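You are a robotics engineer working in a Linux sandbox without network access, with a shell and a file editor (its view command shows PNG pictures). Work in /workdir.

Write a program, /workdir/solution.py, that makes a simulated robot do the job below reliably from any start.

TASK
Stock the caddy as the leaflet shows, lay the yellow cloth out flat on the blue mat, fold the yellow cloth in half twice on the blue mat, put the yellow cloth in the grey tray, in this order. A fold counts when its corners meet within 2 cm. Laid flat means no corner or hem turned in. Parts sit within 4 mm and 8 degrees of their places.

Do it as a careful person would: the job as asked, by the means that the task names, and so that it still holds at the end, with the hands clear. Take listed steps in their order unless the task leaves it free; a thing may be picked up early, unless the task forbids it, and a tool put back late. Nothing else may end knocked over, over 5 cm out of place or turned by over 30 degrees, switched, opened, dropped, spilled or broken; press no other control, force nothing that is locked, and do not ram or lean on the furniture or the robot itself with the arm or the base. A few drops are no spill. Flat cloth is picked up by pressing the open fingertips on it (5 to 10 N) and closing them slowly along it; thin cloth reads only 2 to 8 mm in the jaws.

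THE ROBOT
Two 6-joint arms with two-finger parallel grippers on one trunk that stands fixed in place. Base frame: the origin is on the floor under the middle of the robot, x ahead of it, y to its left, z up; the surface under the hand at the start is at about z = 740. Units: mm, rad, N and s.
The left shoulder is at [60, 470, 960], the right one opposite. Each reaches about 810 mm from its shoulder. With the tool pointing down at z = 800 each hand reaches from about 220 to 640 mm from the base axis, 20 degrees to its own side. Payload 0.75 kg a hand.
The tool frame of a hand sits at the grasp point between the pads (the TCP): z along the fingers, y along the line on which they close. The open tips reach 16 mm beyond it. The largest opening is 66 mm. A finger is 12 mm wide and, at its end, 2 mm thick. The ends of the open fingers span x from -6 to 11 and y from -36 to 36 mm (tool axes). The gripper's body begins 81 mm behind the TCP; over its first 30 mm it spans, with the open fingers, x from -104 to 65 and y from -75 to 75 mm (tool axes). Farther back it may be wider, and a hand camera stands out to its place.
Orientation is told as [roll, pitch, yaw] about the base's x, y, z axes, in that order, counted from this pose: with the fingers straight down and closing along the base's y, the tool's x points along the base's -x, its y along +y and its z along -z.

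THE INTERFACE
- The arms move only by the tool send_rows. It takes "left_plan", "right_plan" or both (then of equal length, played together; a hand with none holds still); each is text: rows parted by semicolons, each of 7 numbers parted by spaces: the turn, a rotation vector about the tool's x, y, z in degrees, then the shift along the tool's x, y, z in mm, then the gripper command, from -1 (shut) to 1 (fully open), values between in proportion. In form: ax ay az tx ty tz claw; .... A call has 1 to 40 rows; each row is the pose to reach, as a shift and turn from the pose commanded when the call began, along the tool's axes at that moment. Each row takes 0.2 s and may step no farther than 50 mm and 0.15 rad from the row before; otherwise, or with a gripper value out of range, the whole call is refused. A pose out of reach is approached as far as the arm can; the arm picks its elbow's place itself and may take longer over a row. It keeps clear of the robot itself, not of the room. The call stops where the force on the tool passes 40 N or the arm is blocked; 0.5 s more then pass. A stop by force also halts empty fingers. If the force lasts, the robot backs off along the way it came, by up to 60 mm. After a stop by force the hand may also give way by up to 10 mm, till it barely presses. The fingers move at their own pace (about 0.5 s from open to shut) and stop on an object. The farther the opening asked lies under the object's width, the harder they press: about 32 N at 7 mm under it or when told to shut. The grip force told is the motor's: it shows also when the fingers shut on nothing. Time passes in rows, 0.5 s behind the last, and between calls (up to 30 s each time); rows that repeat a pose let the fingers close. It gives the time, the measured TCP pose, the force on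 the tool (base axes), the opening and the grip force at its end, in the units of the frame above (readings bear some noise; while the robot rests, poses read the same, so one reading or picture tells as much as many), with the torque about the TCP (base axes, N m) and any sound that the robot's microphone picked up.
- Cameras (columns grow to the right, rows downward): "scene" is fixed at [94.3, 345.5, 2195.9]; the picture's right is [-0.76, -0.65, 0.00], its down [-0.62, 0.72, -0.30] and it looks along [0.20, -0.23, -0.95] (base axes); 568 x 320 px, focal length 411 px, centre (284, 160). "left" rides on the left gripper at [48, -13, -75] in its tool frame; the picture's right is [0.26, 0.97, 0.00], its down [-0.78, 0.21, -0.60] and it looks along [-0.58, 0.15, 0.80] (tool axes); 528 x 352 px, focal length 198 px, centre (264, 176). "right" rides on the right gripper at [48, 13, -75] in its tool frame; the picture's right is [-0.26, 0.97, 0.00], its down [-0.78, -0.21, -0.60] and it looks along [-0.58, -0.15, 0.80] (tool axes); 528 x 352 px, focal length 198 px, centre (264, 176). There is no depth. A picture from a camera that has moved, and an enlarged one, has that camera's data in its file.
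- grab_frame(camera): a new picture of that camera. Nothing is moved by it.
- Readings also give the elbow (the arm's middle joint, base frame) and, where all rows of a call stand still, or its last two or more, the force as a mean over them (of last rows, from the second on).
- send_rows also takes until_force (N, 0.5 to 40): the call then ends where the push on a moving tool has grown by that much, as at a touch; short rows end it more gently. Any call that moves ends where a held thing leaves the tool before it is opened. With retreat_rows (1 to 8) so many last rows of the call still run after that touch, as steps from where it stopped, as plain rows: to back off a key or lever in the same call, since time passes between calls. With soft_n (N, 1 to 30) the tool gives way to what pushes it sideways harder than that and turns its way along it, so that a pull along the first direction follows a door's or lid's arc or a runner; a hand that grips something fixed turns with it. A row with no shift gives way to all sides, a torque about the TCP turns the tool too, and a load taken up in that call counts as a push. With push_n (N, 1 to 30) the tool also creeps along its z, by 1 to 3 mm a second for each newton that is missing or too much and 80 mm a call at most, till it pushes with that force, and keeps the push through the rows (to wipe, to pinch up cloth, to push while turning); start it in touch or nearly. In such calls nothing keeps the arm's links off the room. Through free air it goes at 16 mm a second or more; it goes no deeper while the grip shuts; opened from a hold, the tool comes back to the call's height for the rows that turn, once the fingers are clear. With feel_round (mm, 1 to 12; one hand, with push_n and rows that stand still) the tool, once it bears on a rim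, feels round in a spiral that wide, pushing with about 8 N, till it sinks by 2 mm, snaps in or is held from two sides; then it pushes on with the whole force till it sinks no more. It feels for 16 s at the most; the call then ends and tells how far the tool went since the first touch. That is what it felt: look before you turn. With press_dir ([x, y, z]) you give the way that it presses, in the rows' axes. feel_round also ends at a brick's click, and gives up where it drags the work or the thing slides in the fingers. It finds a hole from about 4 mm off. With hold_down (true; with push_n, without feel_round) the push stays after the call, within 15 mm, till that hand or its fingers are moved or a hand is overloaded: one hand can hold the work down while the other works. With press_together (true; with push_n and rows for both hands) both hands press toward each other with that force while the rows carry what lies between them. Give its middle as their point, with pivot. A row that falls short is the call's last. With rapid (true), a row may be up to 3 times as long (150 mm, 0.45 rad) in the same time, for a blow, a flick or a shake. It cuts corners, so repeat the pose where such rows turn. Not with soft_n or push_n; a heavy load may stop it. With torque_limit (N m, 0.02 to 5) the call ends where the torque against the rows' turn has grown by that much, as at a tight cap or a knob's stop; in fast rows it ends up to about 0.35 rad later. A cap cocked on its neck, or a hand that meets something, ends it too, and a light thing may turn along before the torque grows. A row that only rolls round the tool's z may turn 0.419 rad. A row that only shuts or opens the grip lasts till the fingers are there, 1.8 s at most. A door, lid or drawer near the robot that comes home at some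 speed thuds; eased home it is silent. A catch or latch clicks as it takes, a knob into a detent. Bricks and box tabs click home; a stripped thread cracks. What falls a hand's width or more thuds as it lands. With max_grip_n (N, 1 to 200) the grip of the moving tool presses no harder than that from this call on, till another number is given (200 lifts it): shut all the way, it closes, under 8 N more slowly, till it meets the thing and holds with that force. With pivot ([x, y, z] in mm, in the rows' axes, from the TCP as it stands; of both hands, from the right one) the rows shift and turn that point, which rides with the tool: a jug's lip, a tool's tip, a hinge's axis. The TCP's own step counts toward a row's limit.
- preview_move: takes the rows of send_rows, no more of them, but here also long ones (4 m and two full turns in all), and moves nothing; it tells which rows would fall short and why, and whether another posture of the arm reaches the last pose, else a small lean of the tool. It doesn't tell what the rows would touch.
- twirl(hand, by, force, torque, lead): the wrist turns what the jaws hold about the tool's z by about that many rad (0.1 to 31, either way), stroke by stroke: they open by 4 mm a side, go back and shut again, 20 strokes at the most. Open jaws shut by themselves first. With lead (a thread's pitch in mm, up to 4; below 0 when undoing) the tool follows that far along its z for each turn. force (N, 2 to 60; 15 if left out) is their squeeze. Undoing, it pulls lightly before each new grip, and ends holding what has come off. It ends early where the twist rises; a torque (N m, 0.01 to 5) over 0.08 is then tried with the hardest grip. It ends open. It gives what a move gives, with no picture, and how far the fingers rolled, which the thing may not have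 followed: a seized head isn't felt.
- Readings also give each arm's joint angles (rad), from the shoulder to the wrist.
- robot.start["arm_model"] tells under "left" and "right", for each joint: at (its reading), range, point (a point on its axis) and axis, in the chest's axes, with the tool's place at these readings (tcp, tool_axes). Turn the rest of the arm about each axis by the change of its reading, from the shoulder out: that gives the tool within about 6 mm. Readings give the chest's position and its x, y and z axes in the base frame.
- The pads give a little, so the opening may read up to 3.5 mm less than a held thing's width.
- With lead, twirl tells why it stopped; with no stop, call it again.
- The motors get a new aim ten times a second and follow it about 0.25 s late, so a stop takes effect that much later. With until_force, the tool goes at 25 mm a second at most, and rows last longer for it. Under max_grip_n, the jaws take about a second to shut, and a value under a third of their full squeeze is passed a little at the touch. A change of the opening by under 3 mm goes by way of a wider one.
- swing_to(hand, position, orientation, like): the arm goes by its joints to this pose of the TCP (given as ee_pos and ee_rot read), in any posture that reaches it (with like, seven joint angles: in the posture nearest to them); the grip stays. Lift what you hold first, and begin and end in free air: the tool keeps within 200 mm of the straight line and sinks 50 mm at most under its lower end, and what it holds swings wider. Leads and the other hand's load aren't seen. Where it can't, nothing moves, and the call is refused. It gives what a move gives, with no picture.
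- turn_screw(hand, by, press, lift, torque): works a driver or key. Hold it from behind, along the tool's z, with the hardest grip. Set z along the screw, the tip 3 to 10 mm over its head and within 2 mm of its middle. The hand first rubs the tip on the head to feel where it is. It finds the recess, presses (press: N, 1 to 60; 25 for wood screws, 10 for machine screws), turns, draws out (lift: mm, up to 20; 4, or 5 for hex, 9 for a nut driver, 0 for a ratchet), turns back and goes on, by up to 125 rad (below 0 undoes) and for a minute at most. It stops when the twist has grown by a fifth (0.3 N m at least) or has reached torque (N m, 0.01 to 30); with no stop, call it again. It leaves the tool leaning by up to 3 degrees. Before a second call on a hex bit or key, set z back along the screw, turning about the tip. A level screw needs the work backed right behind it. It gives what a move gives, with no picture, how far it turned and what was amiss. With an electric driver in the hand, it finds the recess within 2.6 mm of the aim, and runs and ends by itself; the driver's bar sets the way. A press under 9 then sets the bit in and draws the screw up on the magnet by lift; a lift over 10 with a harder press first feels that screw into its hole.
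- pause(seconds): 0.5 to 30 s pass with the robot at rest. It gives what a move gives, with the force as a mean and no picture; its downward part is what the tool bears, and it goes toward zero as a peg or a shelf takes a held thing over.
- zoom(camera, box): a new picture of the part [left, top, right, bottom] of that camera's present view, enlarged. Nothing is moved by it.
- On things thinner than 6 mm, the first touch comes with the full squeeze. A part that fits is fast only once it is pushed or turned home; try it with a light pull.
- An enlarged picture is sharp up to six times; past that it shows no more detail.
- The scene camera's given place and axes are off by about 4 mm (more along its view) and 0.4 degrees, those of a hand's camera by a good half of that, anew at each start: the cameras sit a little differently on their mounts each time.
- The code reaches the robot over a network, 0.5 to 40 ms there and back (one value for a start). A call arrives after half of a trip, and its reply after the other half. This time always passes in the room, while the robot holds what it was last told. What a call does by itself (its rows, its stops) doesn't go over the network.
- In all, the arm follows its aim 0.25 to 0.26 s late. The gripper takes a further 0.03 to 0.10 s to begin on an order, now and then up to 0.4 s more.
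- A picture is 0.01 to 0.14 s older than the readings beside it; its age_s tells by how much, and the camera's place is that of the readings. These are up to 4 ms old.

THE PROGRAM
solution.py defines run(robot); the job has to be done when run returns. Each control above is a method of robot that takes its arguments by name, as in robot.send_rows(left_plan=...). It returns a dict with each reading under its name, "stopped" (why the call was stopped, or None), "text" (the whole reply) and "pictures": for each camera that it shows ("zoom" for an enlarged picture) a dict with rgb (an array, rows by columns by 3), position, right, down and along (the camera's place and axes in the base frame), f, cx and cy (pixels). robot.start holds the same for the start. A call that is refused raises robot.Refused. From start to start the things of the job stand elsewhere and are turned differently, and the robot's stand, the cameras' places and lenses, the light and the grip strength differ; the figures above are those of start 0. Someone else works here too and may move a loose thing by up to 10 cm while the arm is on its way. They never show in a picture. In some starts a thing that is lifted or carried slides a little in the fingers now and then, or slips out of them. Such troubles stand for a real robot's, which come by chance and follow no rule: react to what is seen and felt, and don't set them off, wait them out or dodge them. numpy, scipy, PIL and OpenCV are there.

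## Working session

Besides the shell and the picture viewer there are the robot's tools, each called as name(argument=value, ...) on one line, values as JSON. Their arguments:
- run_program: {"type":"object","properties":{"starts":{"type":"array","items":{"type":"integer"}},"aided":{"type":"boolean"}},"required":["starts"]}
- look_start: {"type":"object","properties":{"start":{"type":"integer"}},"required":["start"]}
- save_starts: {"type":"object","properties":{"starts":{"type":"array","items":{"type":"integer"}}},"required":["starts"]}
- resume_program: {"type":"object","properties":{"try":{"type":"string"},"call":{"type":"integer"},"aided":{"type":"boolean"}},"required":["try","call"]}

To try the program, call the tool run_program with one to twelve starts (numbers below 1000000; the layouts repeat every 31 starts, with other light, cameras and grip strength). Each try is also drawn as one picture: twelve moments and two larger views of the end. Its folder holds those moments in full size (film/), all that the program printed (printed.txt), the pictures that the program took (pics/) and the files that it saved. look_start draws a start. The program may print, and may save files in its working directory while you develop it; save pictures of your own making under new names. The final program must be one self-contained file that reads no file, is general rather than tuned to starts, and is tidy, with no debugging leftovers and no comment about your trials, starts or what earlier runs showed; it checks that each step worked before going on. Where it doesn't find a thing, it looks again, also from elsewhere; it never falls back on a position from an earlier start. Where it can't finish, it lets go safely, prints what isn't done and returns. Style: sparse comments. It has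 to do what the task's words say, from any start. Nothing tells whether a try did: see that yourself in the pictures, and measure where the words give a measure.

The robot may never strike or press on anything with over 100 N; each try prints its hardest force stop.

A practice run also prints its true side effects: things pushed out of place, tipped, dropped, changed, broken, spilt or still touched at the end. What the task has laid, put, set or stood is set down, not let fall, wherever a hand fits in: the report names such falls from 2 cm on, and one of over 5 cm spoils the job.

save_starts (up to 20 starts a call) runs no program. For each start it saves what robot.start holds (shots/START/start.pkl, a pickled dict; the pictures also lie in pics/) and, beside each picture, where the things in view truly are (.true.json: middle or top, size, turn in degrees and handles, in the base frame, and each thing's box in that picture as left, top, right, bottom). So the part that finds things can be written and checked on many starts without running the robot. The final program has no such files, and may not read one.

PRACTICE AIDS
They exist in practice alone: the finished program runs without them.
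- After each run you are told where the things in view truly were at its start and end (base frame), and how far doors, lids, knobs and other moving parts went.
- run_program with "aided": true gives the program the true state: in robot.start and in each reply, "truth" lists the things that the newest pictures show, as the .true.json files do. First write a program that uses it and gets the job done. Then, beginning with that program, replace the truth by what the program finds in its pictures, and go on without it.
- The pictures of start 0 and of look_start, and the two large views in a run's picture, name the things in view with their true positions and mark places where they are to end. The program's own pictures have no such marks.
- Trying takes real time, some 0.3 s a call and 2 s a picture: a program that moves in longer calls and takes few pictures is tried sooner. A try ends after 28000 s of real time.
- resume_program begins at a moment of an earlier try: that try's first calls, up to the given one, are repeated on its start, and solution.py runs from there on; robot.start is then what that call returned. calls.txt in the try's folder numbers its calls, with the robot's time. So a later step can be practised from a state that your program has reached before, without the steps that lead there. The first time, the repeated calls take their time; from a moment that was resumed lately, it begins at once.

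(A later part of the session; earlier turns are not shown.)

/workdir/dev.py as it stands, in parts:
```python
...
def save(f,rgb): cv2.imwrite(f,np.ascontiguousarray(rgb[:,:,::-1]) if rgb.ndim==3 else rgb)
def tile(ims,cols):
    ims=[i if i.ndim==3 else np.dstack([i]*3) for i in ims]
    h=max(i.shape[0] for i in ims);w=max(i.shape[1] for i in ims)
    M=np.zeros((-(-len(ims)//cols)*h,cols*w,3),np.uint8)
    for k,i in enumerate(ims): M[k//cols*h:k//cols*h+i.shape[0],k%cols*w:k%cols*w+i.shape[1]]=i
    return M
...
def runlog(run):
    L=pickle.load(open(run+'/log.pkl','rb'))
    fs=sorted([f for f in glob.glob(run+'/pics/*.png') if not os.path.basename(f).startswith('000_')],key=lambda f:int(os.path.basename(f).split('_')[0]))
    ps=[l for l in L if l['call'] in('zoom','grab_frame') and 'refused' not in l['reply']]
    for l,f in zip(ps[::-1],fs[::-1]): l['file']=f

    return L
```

```bash
cd /workdir && cat src/job.py src/stock.py; cat fd.py fl.py ed.py tt.sh
```

```text
# ---------------------------------------------------------------- looking round

HIGH = TABLE + 290


class Worker:
    def __init__(self, body, world):
        self.body, self.world = body, world

    def room(self, arm, T, gap, ignore=()):
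        """The least distance of hand, forearm and load, at this pose, from the other things."""
        X = arm.shape(T, gap, 1)
        X += [apply(T @ p.local(), p.hull()) for p in self.world.parts if p.holder is arm and p not in ignore]
        return self.world.clearance(np.vstack(X), ignore)

    def way_to(self, arm, T):
        """Up, across above whatever stands between, and down to T."""
        A = arm.goal
        for z in np.arange(max(min(A[2, 3], T[2, 3]), TABLE + 50), HIGH + 200, 25):
            up, over = (arm.within_reach(shifted(P, max(0, z - P[2, 3]) * UP)) for P in (A, T))
            way = [up] + arm.route(up, over)
            if z > HIGH or all(self.room(arm, P, OPEN) > 16 for P in way[1:-1]):
                return way + [T]
        return arm.route(A, T)

    def travel(self, arm, T, **options):
        arm.trim *= .5
        return self.body.move(arm, *self.way_to(arm, T), **{'speed': 230., 'rest': 1, **options})

    def park(self, arm):
        self.travel(arm, arm.pointing(at(arm.shoulder[:2] * [1, 1.35] + [270, 0], HIGH)))

    def find_mat(self):
        world = self.world
        for arm in (None, self.body.left):
            if arm:
                self.park(arm)
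            view = world.look('scene')
            if world.search(world.mat, [view]) and world.fit(view, world.mat):
                return view
        raise Failed('the blue mat was not found')

    def calibrate(self, arm):
        """Look at the mat in several postures to learn how arm and camera truly stand."""
        world, views, fitted = self.world, [], 0
        out = toward(arm.bearing(world.mat.xy))
        distance = norm(world.mat.xy - arm.shoulder[:2])
        for back, aside, z, spin, lean in ((90, 110, 300, -1.3, -.1), (170, 0, 400, 0, -.2),
                                           (90, -110, 300, 1.3, -.1), (260, 0, 220, 0, .25)):
            p = at(arm.shoulder[:2] + out * min(distance - back, 500) + perp(out) * aside, TABLE + z)
            self.travel(arm, arm.pointing(p, arm.bearing(p) + spin, lean), opening=OPEN)
            views.append(world.look(arm.side))
            fitted += bool(world.fit(views[-1], world.mat))
        if fitted < 2:
            raise Failed('the %s hand camera does not find the mat' % arm.side)
        return views

    def sweep(self, arm, stations):
        views = []
        for bearing, distance, spin in stations:
            bearing, spin = np.sign(arm.shoulder[1]) * np.array([bearing, spin])
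            p = at(arm.shoulder[:2] + toward(bearing) * distance, HIGH + 20)
            self.travel(arm, arm.pointing(p, bearing + spin))
            views += [self.world.look(arm.side)]
        return views + [self.overview()]

    def overview(self):
        return self.world.zoom('scene', block((TABLE, 230, 800, -120, 640), (TABLE + 120, 230, 800, -120, 640), (2, 2, 2)))

    def locate(self, thing, views, near=None):
        world = self.world
        before = thing.base, world.x.copy(), world.P.copy()
        if world.search(thing, views, near):
            if isinstance(thing, Leaflet) or any([world.fit(view, thing, .45) for view in views]):
                return True
        thing.base, world.x[:], world.P = before
        return False

    def seek(self, thing):
        """Look for a thing from more and more places."""
        views = []
        for stations in ([(-.9, 470, 0), (-.1, 400, 0)], [(-.5, 560, .9), (-1.1, 300, -.6), (.2, 500, -1)]):
            views += self.sweep(self.body.right if thing is self.world.tray else self.body.left, stations)
            if self.locate(thing, views):
                return views
        raise Failed('the %s was not found' % thing.name)

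    def refresh(self, views, *others):
        """Follow whatever has been moved since it was last seen."""
        world = self.world
        for thing in world.things[3:]:
            if thing.base is not None and not (thing.holder or thing.stocked or thing in others) \
                    and world.gone(thing, views):
                note('GONE', thing.name)
                self.locate(thing, views, thing.xy)
        for part in world.parts:
            if part.stocked:
                world.put(part, pose(world.caddy.seat(part)))

    def survey(self):
        body, world = self.body, self.world
        for arm in body.arms.values():
            body.swing(arm, arm.tool)
        self.park(body.right)
        scene = self.find_mat()
        views = self.calibrate(body.left)
        views = self.sweep(body.left, [(-.5, 520, .3), (0, 480, -.4), (0, 250, -.3)]) + views + [scene]
        for thing in world.things[1:]:
            if not self.locate(thing, views) and thing is not world.tray:
                self.seek(thing)
        return views  # DEV


# ---------------------------------------------------------------- stocking the caddy

class Slipped(Exception):
    pass


class Stocker(Worker):
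    SPINS = np.radians(np.arange(-165, 166, 15))

    def __init__(self, body, world):
        super().__init__(body, world)
        self.arm, self.caddy = body.left, world.caddy

    def best(self, options, gap, ignore):
        """Of these (tool pose, pose to come from, cost), the one within reach that leaves the hand most room."""
        arm, chosen, merit = self.arm, None, -np.inf
        for T, before, cost in sorted(options, key=lambda o: o[2]):
            if 15 - cost > merit and arm.reaches(T) and arm.reaches(before):
                cost += 12 * max(0, .7 - arm.joints(T)[4])
                room = min(self.room(arm, blend(T, before, t), gap, ignore) for t in (0, .5, 1))
                room = min(room, 15, np.vstack(arm.shape(T, gap, 0))[:, 2].min() - TABLE)
                if room > 1 and room - cost > merit:
                    chosen, merit = T, room - cost
        note('best', ignore[0].name, merit)
        return chosen

    def grasp_for(self, part, gap, back, *ignore):
        p = apply(part.pose, part.grip_at * UP)
        poses = [(leaning(p, self.arm.bearing(p) + spin, lean), 2 * abs(spin) + 9 * abs(lean))
                 for spin in self.SPINS for lean in np.arange(-.9, .95, .1) if lean * np.cos(spin) > -.35]
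        return self.best([(T, drawn_back(T, back), cost) for T, cost in poses], gap, [part, *ignore])

    def clear_way_to(self, part, gap, back):
        nearer = [p for p in self.world.parts if not p.stocked and norm(p.xy - part.xy) < 230
                  and norm(p.xy - self.arm.shoulder[:2]) < norm(part.xy - self.arm.shoulder[:2])]
        if not nearer:
            raise Failed('the hand cannot get at the %s' % part.name)
        other = min(nearer, key=lambda p: (self.grasp_for(part, gap, back, p) is None, norm(p.xy - part.xy)))
        if self.pick(other):
            self.stand_aside(other, part.xy)

    def holds(self, part):
        return abs(self.arm.gap - 2 * part.radius + 1.5) < 6

    def pick(self, part):
        """Take the standing part. False if it was not where it had been seen, or not caught."""
        arm, body, world = self.arm, self.body, self.world
        gap, back = min(OPEN, 2 * part.radius + 22), part.height - part.grip_at + TIP + 18
        T = self.grasp_for(part, gap, back)
        if T is None:
            self.clear_way_to(part, gap, back)
            return False
        self.travel(arm, drawn_back(T, back), opening=OPEN)
        self.refresh([world.look(arm.side), self.overview()])
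        if norm(part.xy - T[:2, 3]) > 12:
            return False
        world.loosen(part.slot, [3, 3, 0, 0, 0, 0])
        if not world.fit(world.zoom(arm.side, apply(part.pose, part.hull(10))), part, .4):
            self.seek(part)
            return False
        T = pose(apply(part.pose, part.grip_at * UP), T[:3, :3])
        body.move(arm, drawn_back(T, back - 14), opening=gap, speed=70)
        for z in (12, 0):
            body.correct(arm)
            body.move(arm, drawn_back(T, z), speed=90)
            note('down', arm.tool[:3, 3] - arm.goal[:3, 3], arm.force)
            if arm.tool[2, 3] - T[2, 3] > z + 9:
                body.move(arm, drawn_back(T, back))
                return False
        body.jaws([arm], 2 * part.radius + 5)
        body.jaws([arm], max(0, 2 * part.radius - 14))
        note('closed', arm.gap)
        if not self.holds(part):
            body.jaws([arm], gap)
            body.move(arm, drawn_back(T, back))
            return False
        world.put(part, inv(arm.tool) @ part.pose, [1.5, 1.5, 1, .03, .03, 1e-4], arm)
        body.move(arm, shifted(T, 25 * UP), speed=70, rest=1)
        self.check_hold(part)
        return True

    def check_hold(self, part):
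        """See how the part lies in the fingers; how far its foot has moved there since the last look."""
        world, before = self.world, part.local()
        if not self.holds(part):
            raise Slipped
        view = world.zoom(self.arm.side, apply(part.pose, part.hull(14)[:24]))
        for spread in (1, 5):
            world.loosen(part.slot, spread * np.array([1, 1, 1.5, .02, .02, 0]))
            if world.fit(view, part, .55 if spread == 1 else .4):
                break
        note('hold', (inv(before) @ part.local())[:3, 3], np.degrees(rotvec((inv(before) @ part.local())[:3, :3])), self.arm.gap)
        return norm(part.local()[:3, 3] - before[:3, 3])

    def standing_at(self, part, foot, like):
        """The tool pose nearest to `like` that holds the part upright with its foot there."""
        axis = (like @ part.local())[:3, 2]
        R = rot(unit(np.cross(axis, UP)) * np.arccos(np.clip(axis[2], -1, 1))) @ like[:3, :3]
        return pose(foot - R @ part.local()[:3, 3], R)

    def release_for(self, part, foot):
        arm = self.arm
        turn = arm.bearing(foot) - heading(arm.tool[:, 1]) + np.pi / 2
        poses = [(self.standing_at(part, foot, pose(R=rot(0, 0, turn + spin)) @ arm.tool), 2 * abs(spin))
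                 for spin in self.SPINS]
        return self.best([(T, shifted(T, 55 * UP), cost) for T, cost in poses], min(OPEN, 2 * part.radius + 10), [part])

    def let_go(self, part):
        arm, body = self.arm, self.body
        self.world.put(part, pose(part.pose[:3, 3]))
        body.jaws([arm], min(OPEN, 2 * part.radius + 10))
        body.move(arm, shifted(arm.goal, (part.pose[2, 3] + part.height + 18 - tips(arm.goal)[2]) * UP), speed=90)
        body.jaws([arm], OPEN)

    def stand_aside(self, part, away_from=(0, 0)):
        """Set the part down on a free spot within easy reach, to take it anew."""
        arm, world = self.arm, self.world
        spots = [np.array([x, y]) for x in range(290, 600, 30) for y in range(0, 580, 30)
                 if norm(np.subtract((x, y), away_from)) > 240]
        for xy in sorted(spots, key=lambda s: norm(s - part.xy)):
            foot = at(xy, world.ground(xy))
            if 300 < norm(xy - arm.shoulder[:2]) < 540 and world.clearance(foot + part.hull()) > 45 \
                    and len({world.ground(xy + d[:2] * (part.radius + 6)) for d in ring(8)}) == 1:
                T = self.release_for(part, foot)
                if T is not None:
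                    self.travel(arm, shifted(T, 25 * UP), speed=170)
                    self.check_hold(part)
                    self.body.move(arm, self.standing_at(part, foot + 9 * UP, T), speed=50)
                    self.body.correct(arm)
                    self.body.move(arm, self.standing_at(part, foot - 2 * UP, T), speed=30)
                    return self.let_go(part)
        raise Failed('there is no room to set the %s down' % part.name)

    def sight_caddy(self, part):
        """Measure the caddy from the hand. False if it had to be looked for."""
        world, caddy = self.world, self.caddy
        view = world.look(self.arm.side)
        world.loosen(caddy.slot, [2, 2, .3, .002, .002, .015])
        found = world.fit(view, caddy, .5) is not False
        if not found and not self.locate(caddy, [view, self.overview()], caddy.xy):
            self.seek(caddy)
        self.refresh([view], part)
        return found

    def insert(self, part):
        """Put the held part into its hole. False if it is still in the hand."""
        arm, body, caddy = self.arm, self.body, self.caddy
        depth = caddy.height - caddy.FLOOR
        T = self.release_for(part, caddy.seat(part))
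        if T is None or T[2, 2] > -.85:
            self.stand_aside(part)
            return True

        def lower(height, aside=(0, 0), **options):
            body.move(arm, *(self.standing_at(part, caddy.seat(part) + at(d, height), T)
                             for d in np.reshape(aside, (-1, 2))), **options)
            if not self.holds(part):
                raise Slipped
            note('lower', height, part.pose[:3, 3] - caddy.seat(part), np.degrees(part.pose[:2, 2]), arm.force, arm.way)
            return part.pose[:3, 3] - caddy.seat(part)

        self.travel(arm, shifted(T, (depth + 60) * UP), speed=170)
        self.check_hold(part)
        if not self.sight_caddy(part):
            return False
        lower(depth + 18, speed=90, rest=1)
        body.correct(arm)
        self.check_hold(part)
        if not self.sight_caddy(part):
            return False
        for height, share in ((11, .8), (7, .6), (3.5, .5)):
            lower(depth + height, speed=30)
            body.correct(arm, share=share)
        miss = lower(depth - 7, speed=25)
        for reach in (1.2, 2.5):
            if miss[2] > depth - 3.5:
                miss = lower(depth - 7, np.vstack([ring(8)[:, :2] * reach, (0, 0)]), speed=30)
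        if miss[2] > depth - 3.5:
            lower(depth + 25, speed=60)
            return False
        miss = lower(-2, speed=45)
        if miss[2] > 2:
            miss = lower(-4, np.vstack([ring(6)[:, :2] * 1.2, (0, 0)]), speed=30)
        self.let_go(part)
        return True

    def sits(self, part):
        """Whether the hand camera shows the part down in its hole."""
        world, caddy = self.world, self.caddy
        self.sight_caddy(part)
        if norm(part.xy - caddy.seat(part)[:2]) > 15:
            return False
        world.put(part, pose(caddy.seat(part)), [.5, .5, 6, .02, .02, 1e-4])
        view = world.zoom(self.arm.side, apply(part.pose, part.hull(12)))
        fitted = world.fit(view, part, .35)
        note('sits', part.pose[:3, 3] - caddy.seat(part))
        return fitted and norm(part.pose[:3, 3] - caddy.seat(part)) < 4

    def stock(self, part):
        for _ in range(10):
            try:
                if (part.holder or self.pick(part)) and self.insert(part) and self.sits(part):
                    part.stocked = True
                    return
            except Slipped:
                note('SLIPPED', self.body.reply['text'][:300])
                self.world.put(part, None)
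                self.body.jaws([self.arm], OPEN)
                self.seek(part)
        raise Failed('the %s did not go into the caddy' % part.name)
# fd.py runs : fold digest + pictures
from dev import *
import sys,re
rows=[]
for d in sorted(sum([glob.glob('runs/'+a+'*') for a in sys.argv[1:]],[])):
    N=open(d+'/notes.txt').read().split('\n');k=[i for i,l in enumerate(N) if '===== flat ' in l]
    if not k: continue
    print('##',d[-2:]);first=int(N[k[0]].split(']')[0][1:]);order=None;keep=[first];last=''
    for l in N[k[0]:]:
        w=l.split()
        if len(w)<2: continue
        if w[1] in('up','hang','mid','end') and 'C [' in l:
            T,C=[np.array(eval(x)) for x in l.split('tips ')[1].split(' C ')]
            if len(T)<2: continue
            one=np.linalg.norm(T[0]-T[1])>170
            if w[1]=='up' and one:
                a,b=[np.linalg.norm(C-t,axis=1).argmin() for t in T];order=[a,b,(a+2)%4,(b+2)%4]
            if order is None: continue
            T1,T2,B2,B1=C[order]
            if w[1]=='mid' and last=='mid': continue
            if one and w[1]=='end': print(' end1 T1-tip',T1-T[0],'T2-tip',T2-T[1],'tip-B',T[0]-B1,T[1]-B2);E=T
            if not one: print(' ',w[1],*(('T1-tip',T1-T[1],'B1-tip',B1-T[1]) if w[1] in('up','end') else ('T2-B2',T2-B2,'B2-tip',B2-T[1])),end='\n' if w[1] in('hang','end') else '');E=T
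            if w[1]=='mid' and not one: keep.append(int(w[0][1:-1])+3)
            last=w[1]
        if w[1]=='cloth': C=np.array([[int(v) for v in x.split()] for x in re.findall(r'\[([^\[\]]*)\]',l)[1:5]]);top=l.split(']] ')[1].split()[:2]
        if w[1] in('PAR','MISSED','PUT','STOPPED','gaps','in'): print(' ',' '.join(w[1:])[:60],end='')
        if w[1]=='=====' and w[2] in('fold1','fold2','tray') and order:
            T1,T2,B2,B1=C[order];keep.append(int(w[0][1:-1]))
            print(' >>',w[2],'T1-B1',T1-B1,'T2-B2',T2-B2,*(() if w[2]=='fold1' else ('B1-B2',B1-B2,'max',int(max(np.linalg.norm(C-np.roll(C,1,0),axis=1))))),*top,re.search(r'sides \[[^\]]*\]',l)[0].replace('.',''))
    ims=[]
    for n in keep:
        f=d+'/top_%03d.png'%n
        if not os.path.exists(f): continue
        t=cv2.imread(f)[:,:,::-1]
        m=(t[...,0].astype(int)-t[...,2]>90);y,x=[int(np.clip(np.median(c),h,len(t)-h)) for c,h in zip(np.nonzero(m),(155,155))]
        ims.append(cv2.resize(t[y-155:y+155,x-155:x+155],(190,190),interpolation=cv2.INTER_AREA));cv2.putText(ims[-1],d[-2:]+':%d'%n,(3,16),0,.5,(255,255,255),1)
    rows+=ims+[np.zeros((9,9,3),np.uint8)]*(-len(ims)%5)
save('v/a.png',tile(rows,10))
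import sys,re,glob
for d in sorted(sum([glob.glob('runs/'+a+'*') for a in sys.argv[1:]],[])):
    out=[];act='';op=''
    for l in open(d+'/notes.txt'):
        w=l.split()
        if len(w)<2: continue
        if w[1]=='cloth': op=l.split(']] ')[1].split()[0][-3:]
        if w[1]=='DO': act=w[2][0]
        if w[1]=='shake' and w[2]=='1': act=act.upper()
        if w[1] in('MISSED','PUT'): act+='!'+w[1][0]
        if w[1]=='flaw':
            s,a=[[float(v) for v in x.split()] for x in re.findall(r'\[([^\]]*)\]',l)[1:3]]
            out.append(act+op+('(%d,%d,%d)'%(min(s),max(a),float(l.split('over ')[1].split()[0])) if float(w[2])<60 else ''));act=''
    print(d[-2:],' '.join(out))
def sub(f,*pairs):
    f='/workdir/src/'+f+'.py';s=open(f).read()
    for a,b in zip(pairs[::2],pairs[1::2]):
        assert s.count(a)==1,(s.count(a),a)
        s=s.replace(a,b)
    open(f,'w').write(s)
def redef(f,name,new):
    """replace the def/class that begins with `name` (with its indent)"""
    f='/workdir/src/'+f+'.py';L=open(f).read().split('\n')
    k=[i for i,l in enumerate(L) if l.startswith(name)];assert len(k)==1,(name,k)
    i=k[0];ind=len(name)-len(name.lstrip());j=i+1
    while j<len(L) and (not L[j].strip() or len(L[j])-len(L[j].lstrip())>ind): j+=1
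    while not L[j-1].strip(): j-=1
    L[i:j]=new.strip('\n').split('\n') if new else []
    open(f,'w').write('\n'.join(L))
#!/bin/bash
# tt.sh runs... : short notes + tops only
cd /workdir
for r in "$@"; do grep -v -e '^\[5\] cloth' -e real -e lies -e steer -e press -e unmoved -e 'seen' -e '^\[3\] site' runs/$r*/notes.txt; done
python3 - "$@" <<'P'
from dev import *
import sys
rows=[]
for r in sys.argv[1:]:
    ims=[]
    for f in sorted(glob.glob('runs/'+r+'*/top_*.png')):
        if f.endswith('005.png'): continue
        t=cv2.imread(f)[:,:,::-1]
        m=(t[...,0].astype(int)-t[...,2]>90);y,x=[int(np.clip(np.median(c),h,len(t)-h)) for c,h in zip(np.nonzero(m),(155,155))]
        ims.append(cv2.resize(t[y-155:y+155,x-155:x+155],(230,230),interpolation=cv2.INTER_AREA));cv2.putText(ims[-1],r+':'+f[-7:-4],(3,16),0,.5,(255,255,255),1)
    rows+=ims+[np.zeros((9,9,3),np.uint8)]*(-len(ims)%3)
save('v/a.png',tile(rows,6))
P
```

```bash
cd /workdir && python3 fd.py 076; for s in 65 70; do grep -A40 '===== flat ' runs/076_start$s/notes.txt | grep -v -e steer -e unmoved | head -22 | cut -c1-230; done
```

```text
## 65
  PAR 0.25 26 end1 T1-tip [-20   2   5] T2-tip [5 3 2] tip-B [26 23 19] [-5 27 10]
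 >> fold1 T1-B1 [ 10 -20  -2] T2-B2 [ 4 10  6] 0.51 758.00 sides [283 142 268 139]
  PAR 0.25 36  up T1-tip [ -1 -23  27] B1-tip [-14   7  -1]  gaps [3.6, 1.4]  hang T2-B2 [  6 -10   1] B2-tip [  -6    6 -258]
  mid T2-B2 [ 7 -4  6] B2-tip [-153  -36  -92]  end T1-tip [  5 -26  23] B1-tip [-12   6   5]
 >> fold2 T1-B1 [ -3 -26   9] T2-B2 [ 7 -5  4] B1-B2 [-4 30 -5] max 30 0.27 771.00 sides [120 143 134 142]
 >> tray T1-B1 [-32  -8   1] T2-B2 [-8 -5 -4] B1-B2 [36  3  0] max 36 0.28 773.00 sides [161 134 141 120]
  in -12.02 [ -1.44 -16.04]## 68
  PAR 0.00 36  STOPPED None end1 T1-tip [ 5  4 14] T2-tip [11  5 15] tip-B [20  7 30] [ 7  8 31]
 >> fold1 T1-B1 [ 18 -19  21] T2-B2 [ 20 -18  23] 0.46 769.00 sides [286 125 283 111]
  PAR 0.00 26  STOPPED stopped in row 2 (left hand): the force on the tool   up T1-tip [ 10 -21  28] B1-tip [0 0 0]  gaps [8.2, 3.1]  hang T2-B2 [36  2 -7] B2-tip [ -15  -18 -247]
  mid T2-B2 [  7   8 -17] B2-tip [-125  -57  -99]  end T1-tip [ 12 -20  28] B1-tip [ 0  0 -1]
 >> fold2 T1-B1 [ 15 -17  27] T2-B2 [  9  10 -15] B1-B2 [  7  21 -12] max 35 0.27 772.00 sides [129 133 128 151]
 >> tray T1-B1 [-31 -19  13] T2-B2 [  6  -4 -17] B1-B2 [ 17 -14 -15] max 38 0.26 766.00 sides [131 133 143 133]
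  in -25.75 [-1.29 -8.79]## 70
  PAR 0.00 36 end1 T1-tip [-13   0  19] T2-tip [16 10  3] tip-B [21 21 20] [-11  34  20]
 >> fold1 T1-B1 [ 17 -14   7] T2-B2 [10 18 -8] 0.52 759.00 sides [286 139 261 137]
  PAR 0.25 36  up T1-tip [  6 -18  21] B1-tip [ 0  1 -2]  gaps [2.0, 2.3]  hang T2-B2 [ 0 -2  0] B2-tip [   6    0 -260]
  mid T2-B2 [14 -8  4] B2-tip [-156  -23 -102]  end T1-tip [  9 -20  18] B1-tip [-1  2 -1]
 >> fold2 T1-B1 [  3 -15  16] T2-B2 [13 -8  2] B1-B2 [-2 29  0] max 29 0.27 762.00 sides [129 143 138 139]
 >> tray T1-B1 [-23 -11   5] T2-B2 [ -9 -11   1] B1-B2 [30  3  2] max 30 0.26 766.00 sides [149 139 136 128]
  in -8.19 [ -0.34 -17.09][306] ===== flat 3d [281. 284. 280. 280.] xy [281. 284. 280. 280.] diag [401. 395.] sides [278. 282. 273. 276.] ang [106. 107. 104.  83.] area 281.21
[306] PAR 0.25 26
[306] plan 1.10 [('left', [267.0, 120.0], 0, 2, 38), ('right', [272.0, -134.0], 0, 2, 38)]
[313] nipped [6.5, 1.8] [[-1.0, 1.0, 4.0], [-0.0, -4.0, -1.0]] [0.048, -0.038]
[314] up tips [[269, 119, 767], [273, -134, 763]] C [[270, 137, 775], [273, -140, 764], [527, -151, 747], [515, 132, 747]]
[314] site 78.55 [403.33 -30.67] 1.57
[315] hang tips [[278, -125, 1024], [528, -125, 1021]] C [[257, -119, 1029], [535, -125, 1021], [547, -140, 764], [270, -152, 763]]
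[317] mid tips [[276, 39, 858], [531, 37, 858]] C [[256, 40, 865], [538, 36, 858], [557, -104, 754], [280, -123, 748]]
[320] corners [ 283.39 -123.39] None guess [[ 262. -101.] [ 545. -101.]]
[321] mid tips [[304, -35, 837], [556, -31, 840]] C [[284, -32, 844], [563, -30, 841], [561, -118, 754], [283, -115, 748]]
[324] corners [ 286.39 -114.59] None guess [[ 283. -123.] [ 567. -123.]]
[325] end tips [[308, -90, 767], [556, -94, 764]] C [[288, -88, 772], [561, -91, 766], [561, -121, 754], [282, -113, 748]]
[330] cloth [[ 291 -133  743] [ 566 -113  749] [ 562 -123  743] [ 281 -113  745]] 0.51 758.00 area 201.11 [ 22 275  12 281]
[330] ===== fold1 3d [ 22. 276.  12. 281.] xy [ 22. 276.  11. 281.] diag [271. 285.] sides [283. 142. 268. 139.] ang [108. 104. 102. 125.] area 201.11
[330] PAR 0.25 36
[330] plan 13.26 [('left', [293.0, -6.0], 0, 23, 47), ('right', [298.0, -109.0], 8, 5, 47)]
[338] nipped [9.4, 1.8] [[1.0, -3.0, 4.0], [1.0, -4.0, -1.0]] [0.036, 0.042]
[339] up tips [[293, -8, 772], [299, -112, 759]] C [[298, -135, 786], [550, -109, 749], [546, -119, 743], [285, -105, 758]]
[339] gaps [3.6, 1.4]
[340] site 1.78 [415.33  -6.67] 0.00
[341] hang tips [[237, 42, 1025], [239, -57, 1011]] C [[240, -80, 1038], [239, -61, 754], [233, -51, 753], [224, -47, 1010]]
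[343] mid tips [[484, 49, 847], [483, -53, 841]] C [[482, -78, 866], [337, -93, 755], [330, -89, 749], [470, -45, 840]]
[306] ===== flat 3d [269. 281. 271. 281.] xy [269. 281. 271. 281.] diag [399. 380.] sides [267. 276. 265. 280.] ang [111.  94. 113.  89.] area 275.85
[306] PAR 0.00 36
[306] plan 1.10 [('left', [272.0, 165.0], 0, 2, 38), ('right', [265.0, -82.0], 0, 2, 38)]
[314] nipped [3.1, 2.3] [[-0.0, 0.0, 3.0], [3.0, -1.0, 1.0]] [0.037, -0.04]
[315] up tips [[266, 169, 763], [266, -81, 763]] C [[266, 176, 783], [266, -94, 761], [516, -111, 743], [514, 170, 746]]
[315] site 75.31 [399.79 -34.19] 1.57
[316] hang tips [[272, -127, 1013], [524, -129, 1020]] C [[262, -116, 1030], [541, -126, 1019], [556, -130, 765], [275, -150, 758]]
[318] mid tips [[274, 39, 853], [526, 34, 856]] C [[265, 40, 873], [542, 36, 858], [561, -97, 756], [281, -111, 757]]
[321] corners [ 282.29 -111.29] None guess [[ 261. -105.] [ 538. -105.]]
[322] mid tips [[299, -23, 836], [548, -20, 840]] C [[290, -23, 856], [564, -11, 844], [564, -111, 756], [284, -102, 757]]
[325] corners [ 287.62 -106.82] None guess [[ 282. -111.] [ 559. -111.]]
[326] end tips [[305, -80, 777], [554, -80, 776]] C [[292, -80, 796], [570, -70, 779], [565, -114, 756], [284, -101, 757]]
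[331] cloth [[ 300 -125  759] [ 575 -100  745] [ 565 -118  753] [ 283 -111  752]] 0.52 759.00 area 200.13 [ 23 276  22 282]
[331] ===== fold1 3d [ 23. 276.  22. 282.] xy [ 22. 276.  21. 282.] diag [265. 292.] sides [286. 139. 261. 137.] ang [ 97. 105. 116.  90.] area 200.13
[331] PAR 0.25 36
[331] plan 13.34 [('left', [294.0, -4.0], 0, 23, 47), ('right', [300.0, -107.0], 8, 5, 47)]
[339] nipped [2.0, 2.3] [[-3.0, -2.0, 3.0], [-3.0, -1.0, 0.0]] [0.042, 0.047]
[340] up tips [[294, -3, 769], [301, -104, 765]] C [[307, -122, 786], [549, -82, 745], [541, -100, 752], [301, -103, 763]]
[340] gaps [2.0, 2.3]
[341] site 1.83 [417.79  -4.19] 0.00
[342] hang tips [[242, 47, 1022], [241, -54, 1019]] C [[247, -74, 1041], [247, -56, 759], [247, -54, 759], [242, -54, 1018]]
[344] mid tips [[489, 52, 845], [487, -49, 845]] C [[492, -68, 865], [345, -80, 747], [331, -72, 743], [487, -47, 843]]
```

View /workdir/v/a.png

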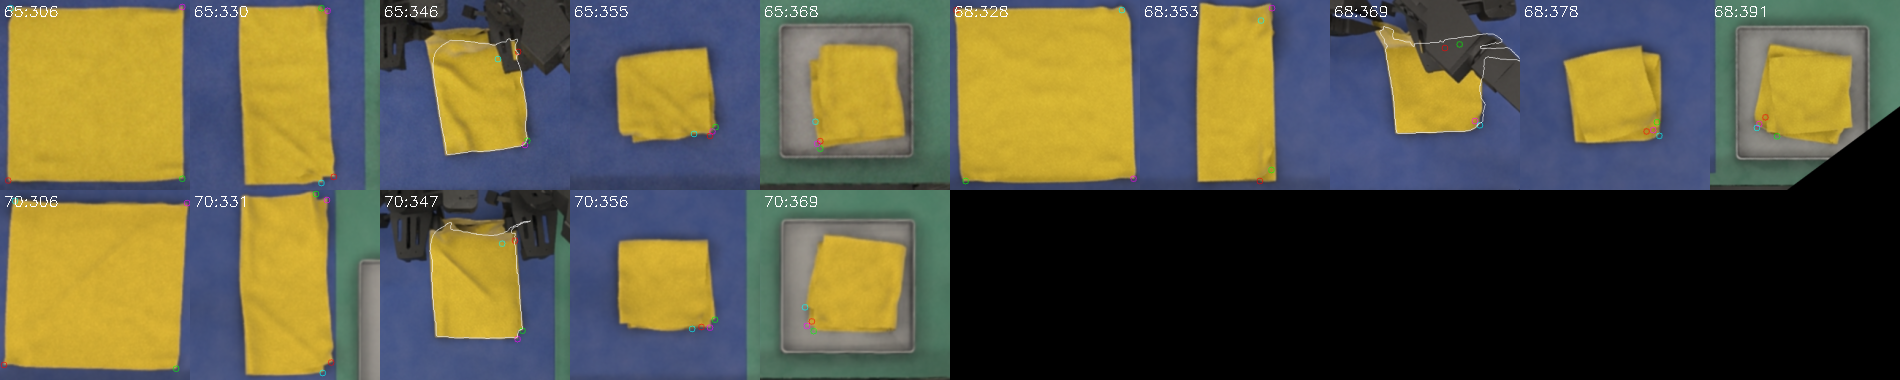

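```bash
cd /workdir && cat dev.py | head -50; ls runs/076_start65/pics | grep -E '^(31[89]|32[0-4])' ; python3 - <<'P'
from dev import *
ims=[]
for r,calls,t in (('076_start65',(318,319,320),320),('076_start65',(322,323,324),324),('076_start70',(319,320,321),321)):
    for c in calls:
        f=glob.glob(f'runs/{r}/pics/{c}_*.png')[0];ims.append(cv2.resize(cv2.imread(f)[:,:,::-1],(480,320)))
    ims.append(cv2.resize(cv2.imread(f'runs/{r}/top_{t}.png')[:,:,::-1],(320,320)))
save('v/a.png',tile(ims,4))
P
```

```text
import json,cv2,numpy as np,pickle,glob,os
def load(f):
    f=f[:-4] if f.endswith('.png') else f
    p=json.load(open(f+'.json'))
    for k in ('position','right','down','along'): p[k]=np.array(p[k],float)
    p['rgb']=cv2.imread(f+'.png')[:,:,::-1].copy()
    return p
def proj(p,X):
    d=np.array(X,float)-p['position']
    z=d@p['along']
    return np.stack([d@p['right']/z*p['f']+p['cx'],d@p['down']/z*p['f']+p['cy']],-1)
def rect(p,c,z,half,res,yaw=0):
    a=np.arange(-half,half,res)
    U,V=np.meshgrid(a,-a)
    cs,sn=np.cos(yaw),np.sin(yaw)
    X=np.stack([c[0]+cs*U-sn*V,c[1]+sn*U+cs*V,np.full_like(U,z)],-1)
    uv=proj(p,X).astype(np.float32)-.5
    return cv2.remap(p['rgb'],uv[...,0],uv[...,1],cv2.INTER_CUBIC)
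def save(f,rgb): cv2.imwrite(f,np.ascontiguousarray(rgb[:,:,::-1]) if rgb.ndim==3 else rgb)
def tile(ims,cols):
    ims=[i if i.ndim==3 else np.dstack([i]*3) for i in ims]
    h=max(i.shape[0] for i in ims);w=max(i.shape[1] for i in ims)
    M=np.zeros((-(-len(ims)//cols)*h,cols*w,3),np.uint8)
    for k,i in enumerate(ims): M[k//cols*h:k//cols*h+i.shape[0],k%cols*w:k%cols*w+i.shape[1]]=i
    return M
def truth(i):
    T={}
    for c in ['scene','left','right']:
        for t in json.load(open(f'/workdir/shots/{i}/pics/000_{c}.true.json'))['things']: T[t['name']]=t
    return T
def runlog(run):
    L=pickle.load(open(run+'/log.pkl','rb'))
    fs=sorted([f for f in glob.glob(run+'/pics/*.png') if not os.path.basename(f).startswith('000_')],key=lambda f:int(os.path.basename(f).split('_')[0]))
    ps=[l for l in L if l['call'] in('zoom','grab_frame') and 'refused' not in l['reply']]
    for l,f in zip(ps[::-1],fs[::-1]): l['file']=f

    return LTraceback (most recent call last):
  File "<stdin>", line 5, in <module>
IndexError: list index out of range
```

View /workdir/v/a.png

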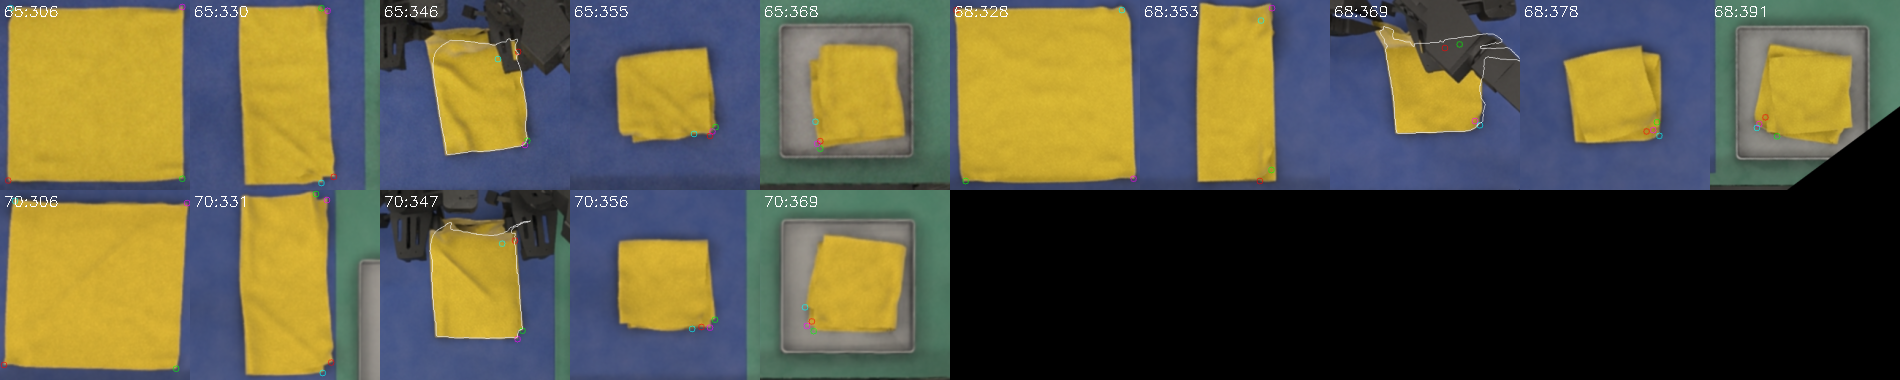

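```bash
cd /workdir
python3 - <<'P'
from dev import *
ims=[]
for r,calls,t in (('076_start65',(318,319,320),320),('076_start70',(319,320,321),321)):
    L=runlog('runs/'+r)
    for c in calls:
        ims.append(cv2.resize(cv2.imread(L[c-1]['file'])[:,:,::-1],(480,320)))
    ims.append(cv2.resize(cv2.imread(f'runs/{r}/top_{t}.png')[:,:,::-1],(320,320)))
save('v/a.png',tile(ims,4))
P
```

```text
(no output)
```

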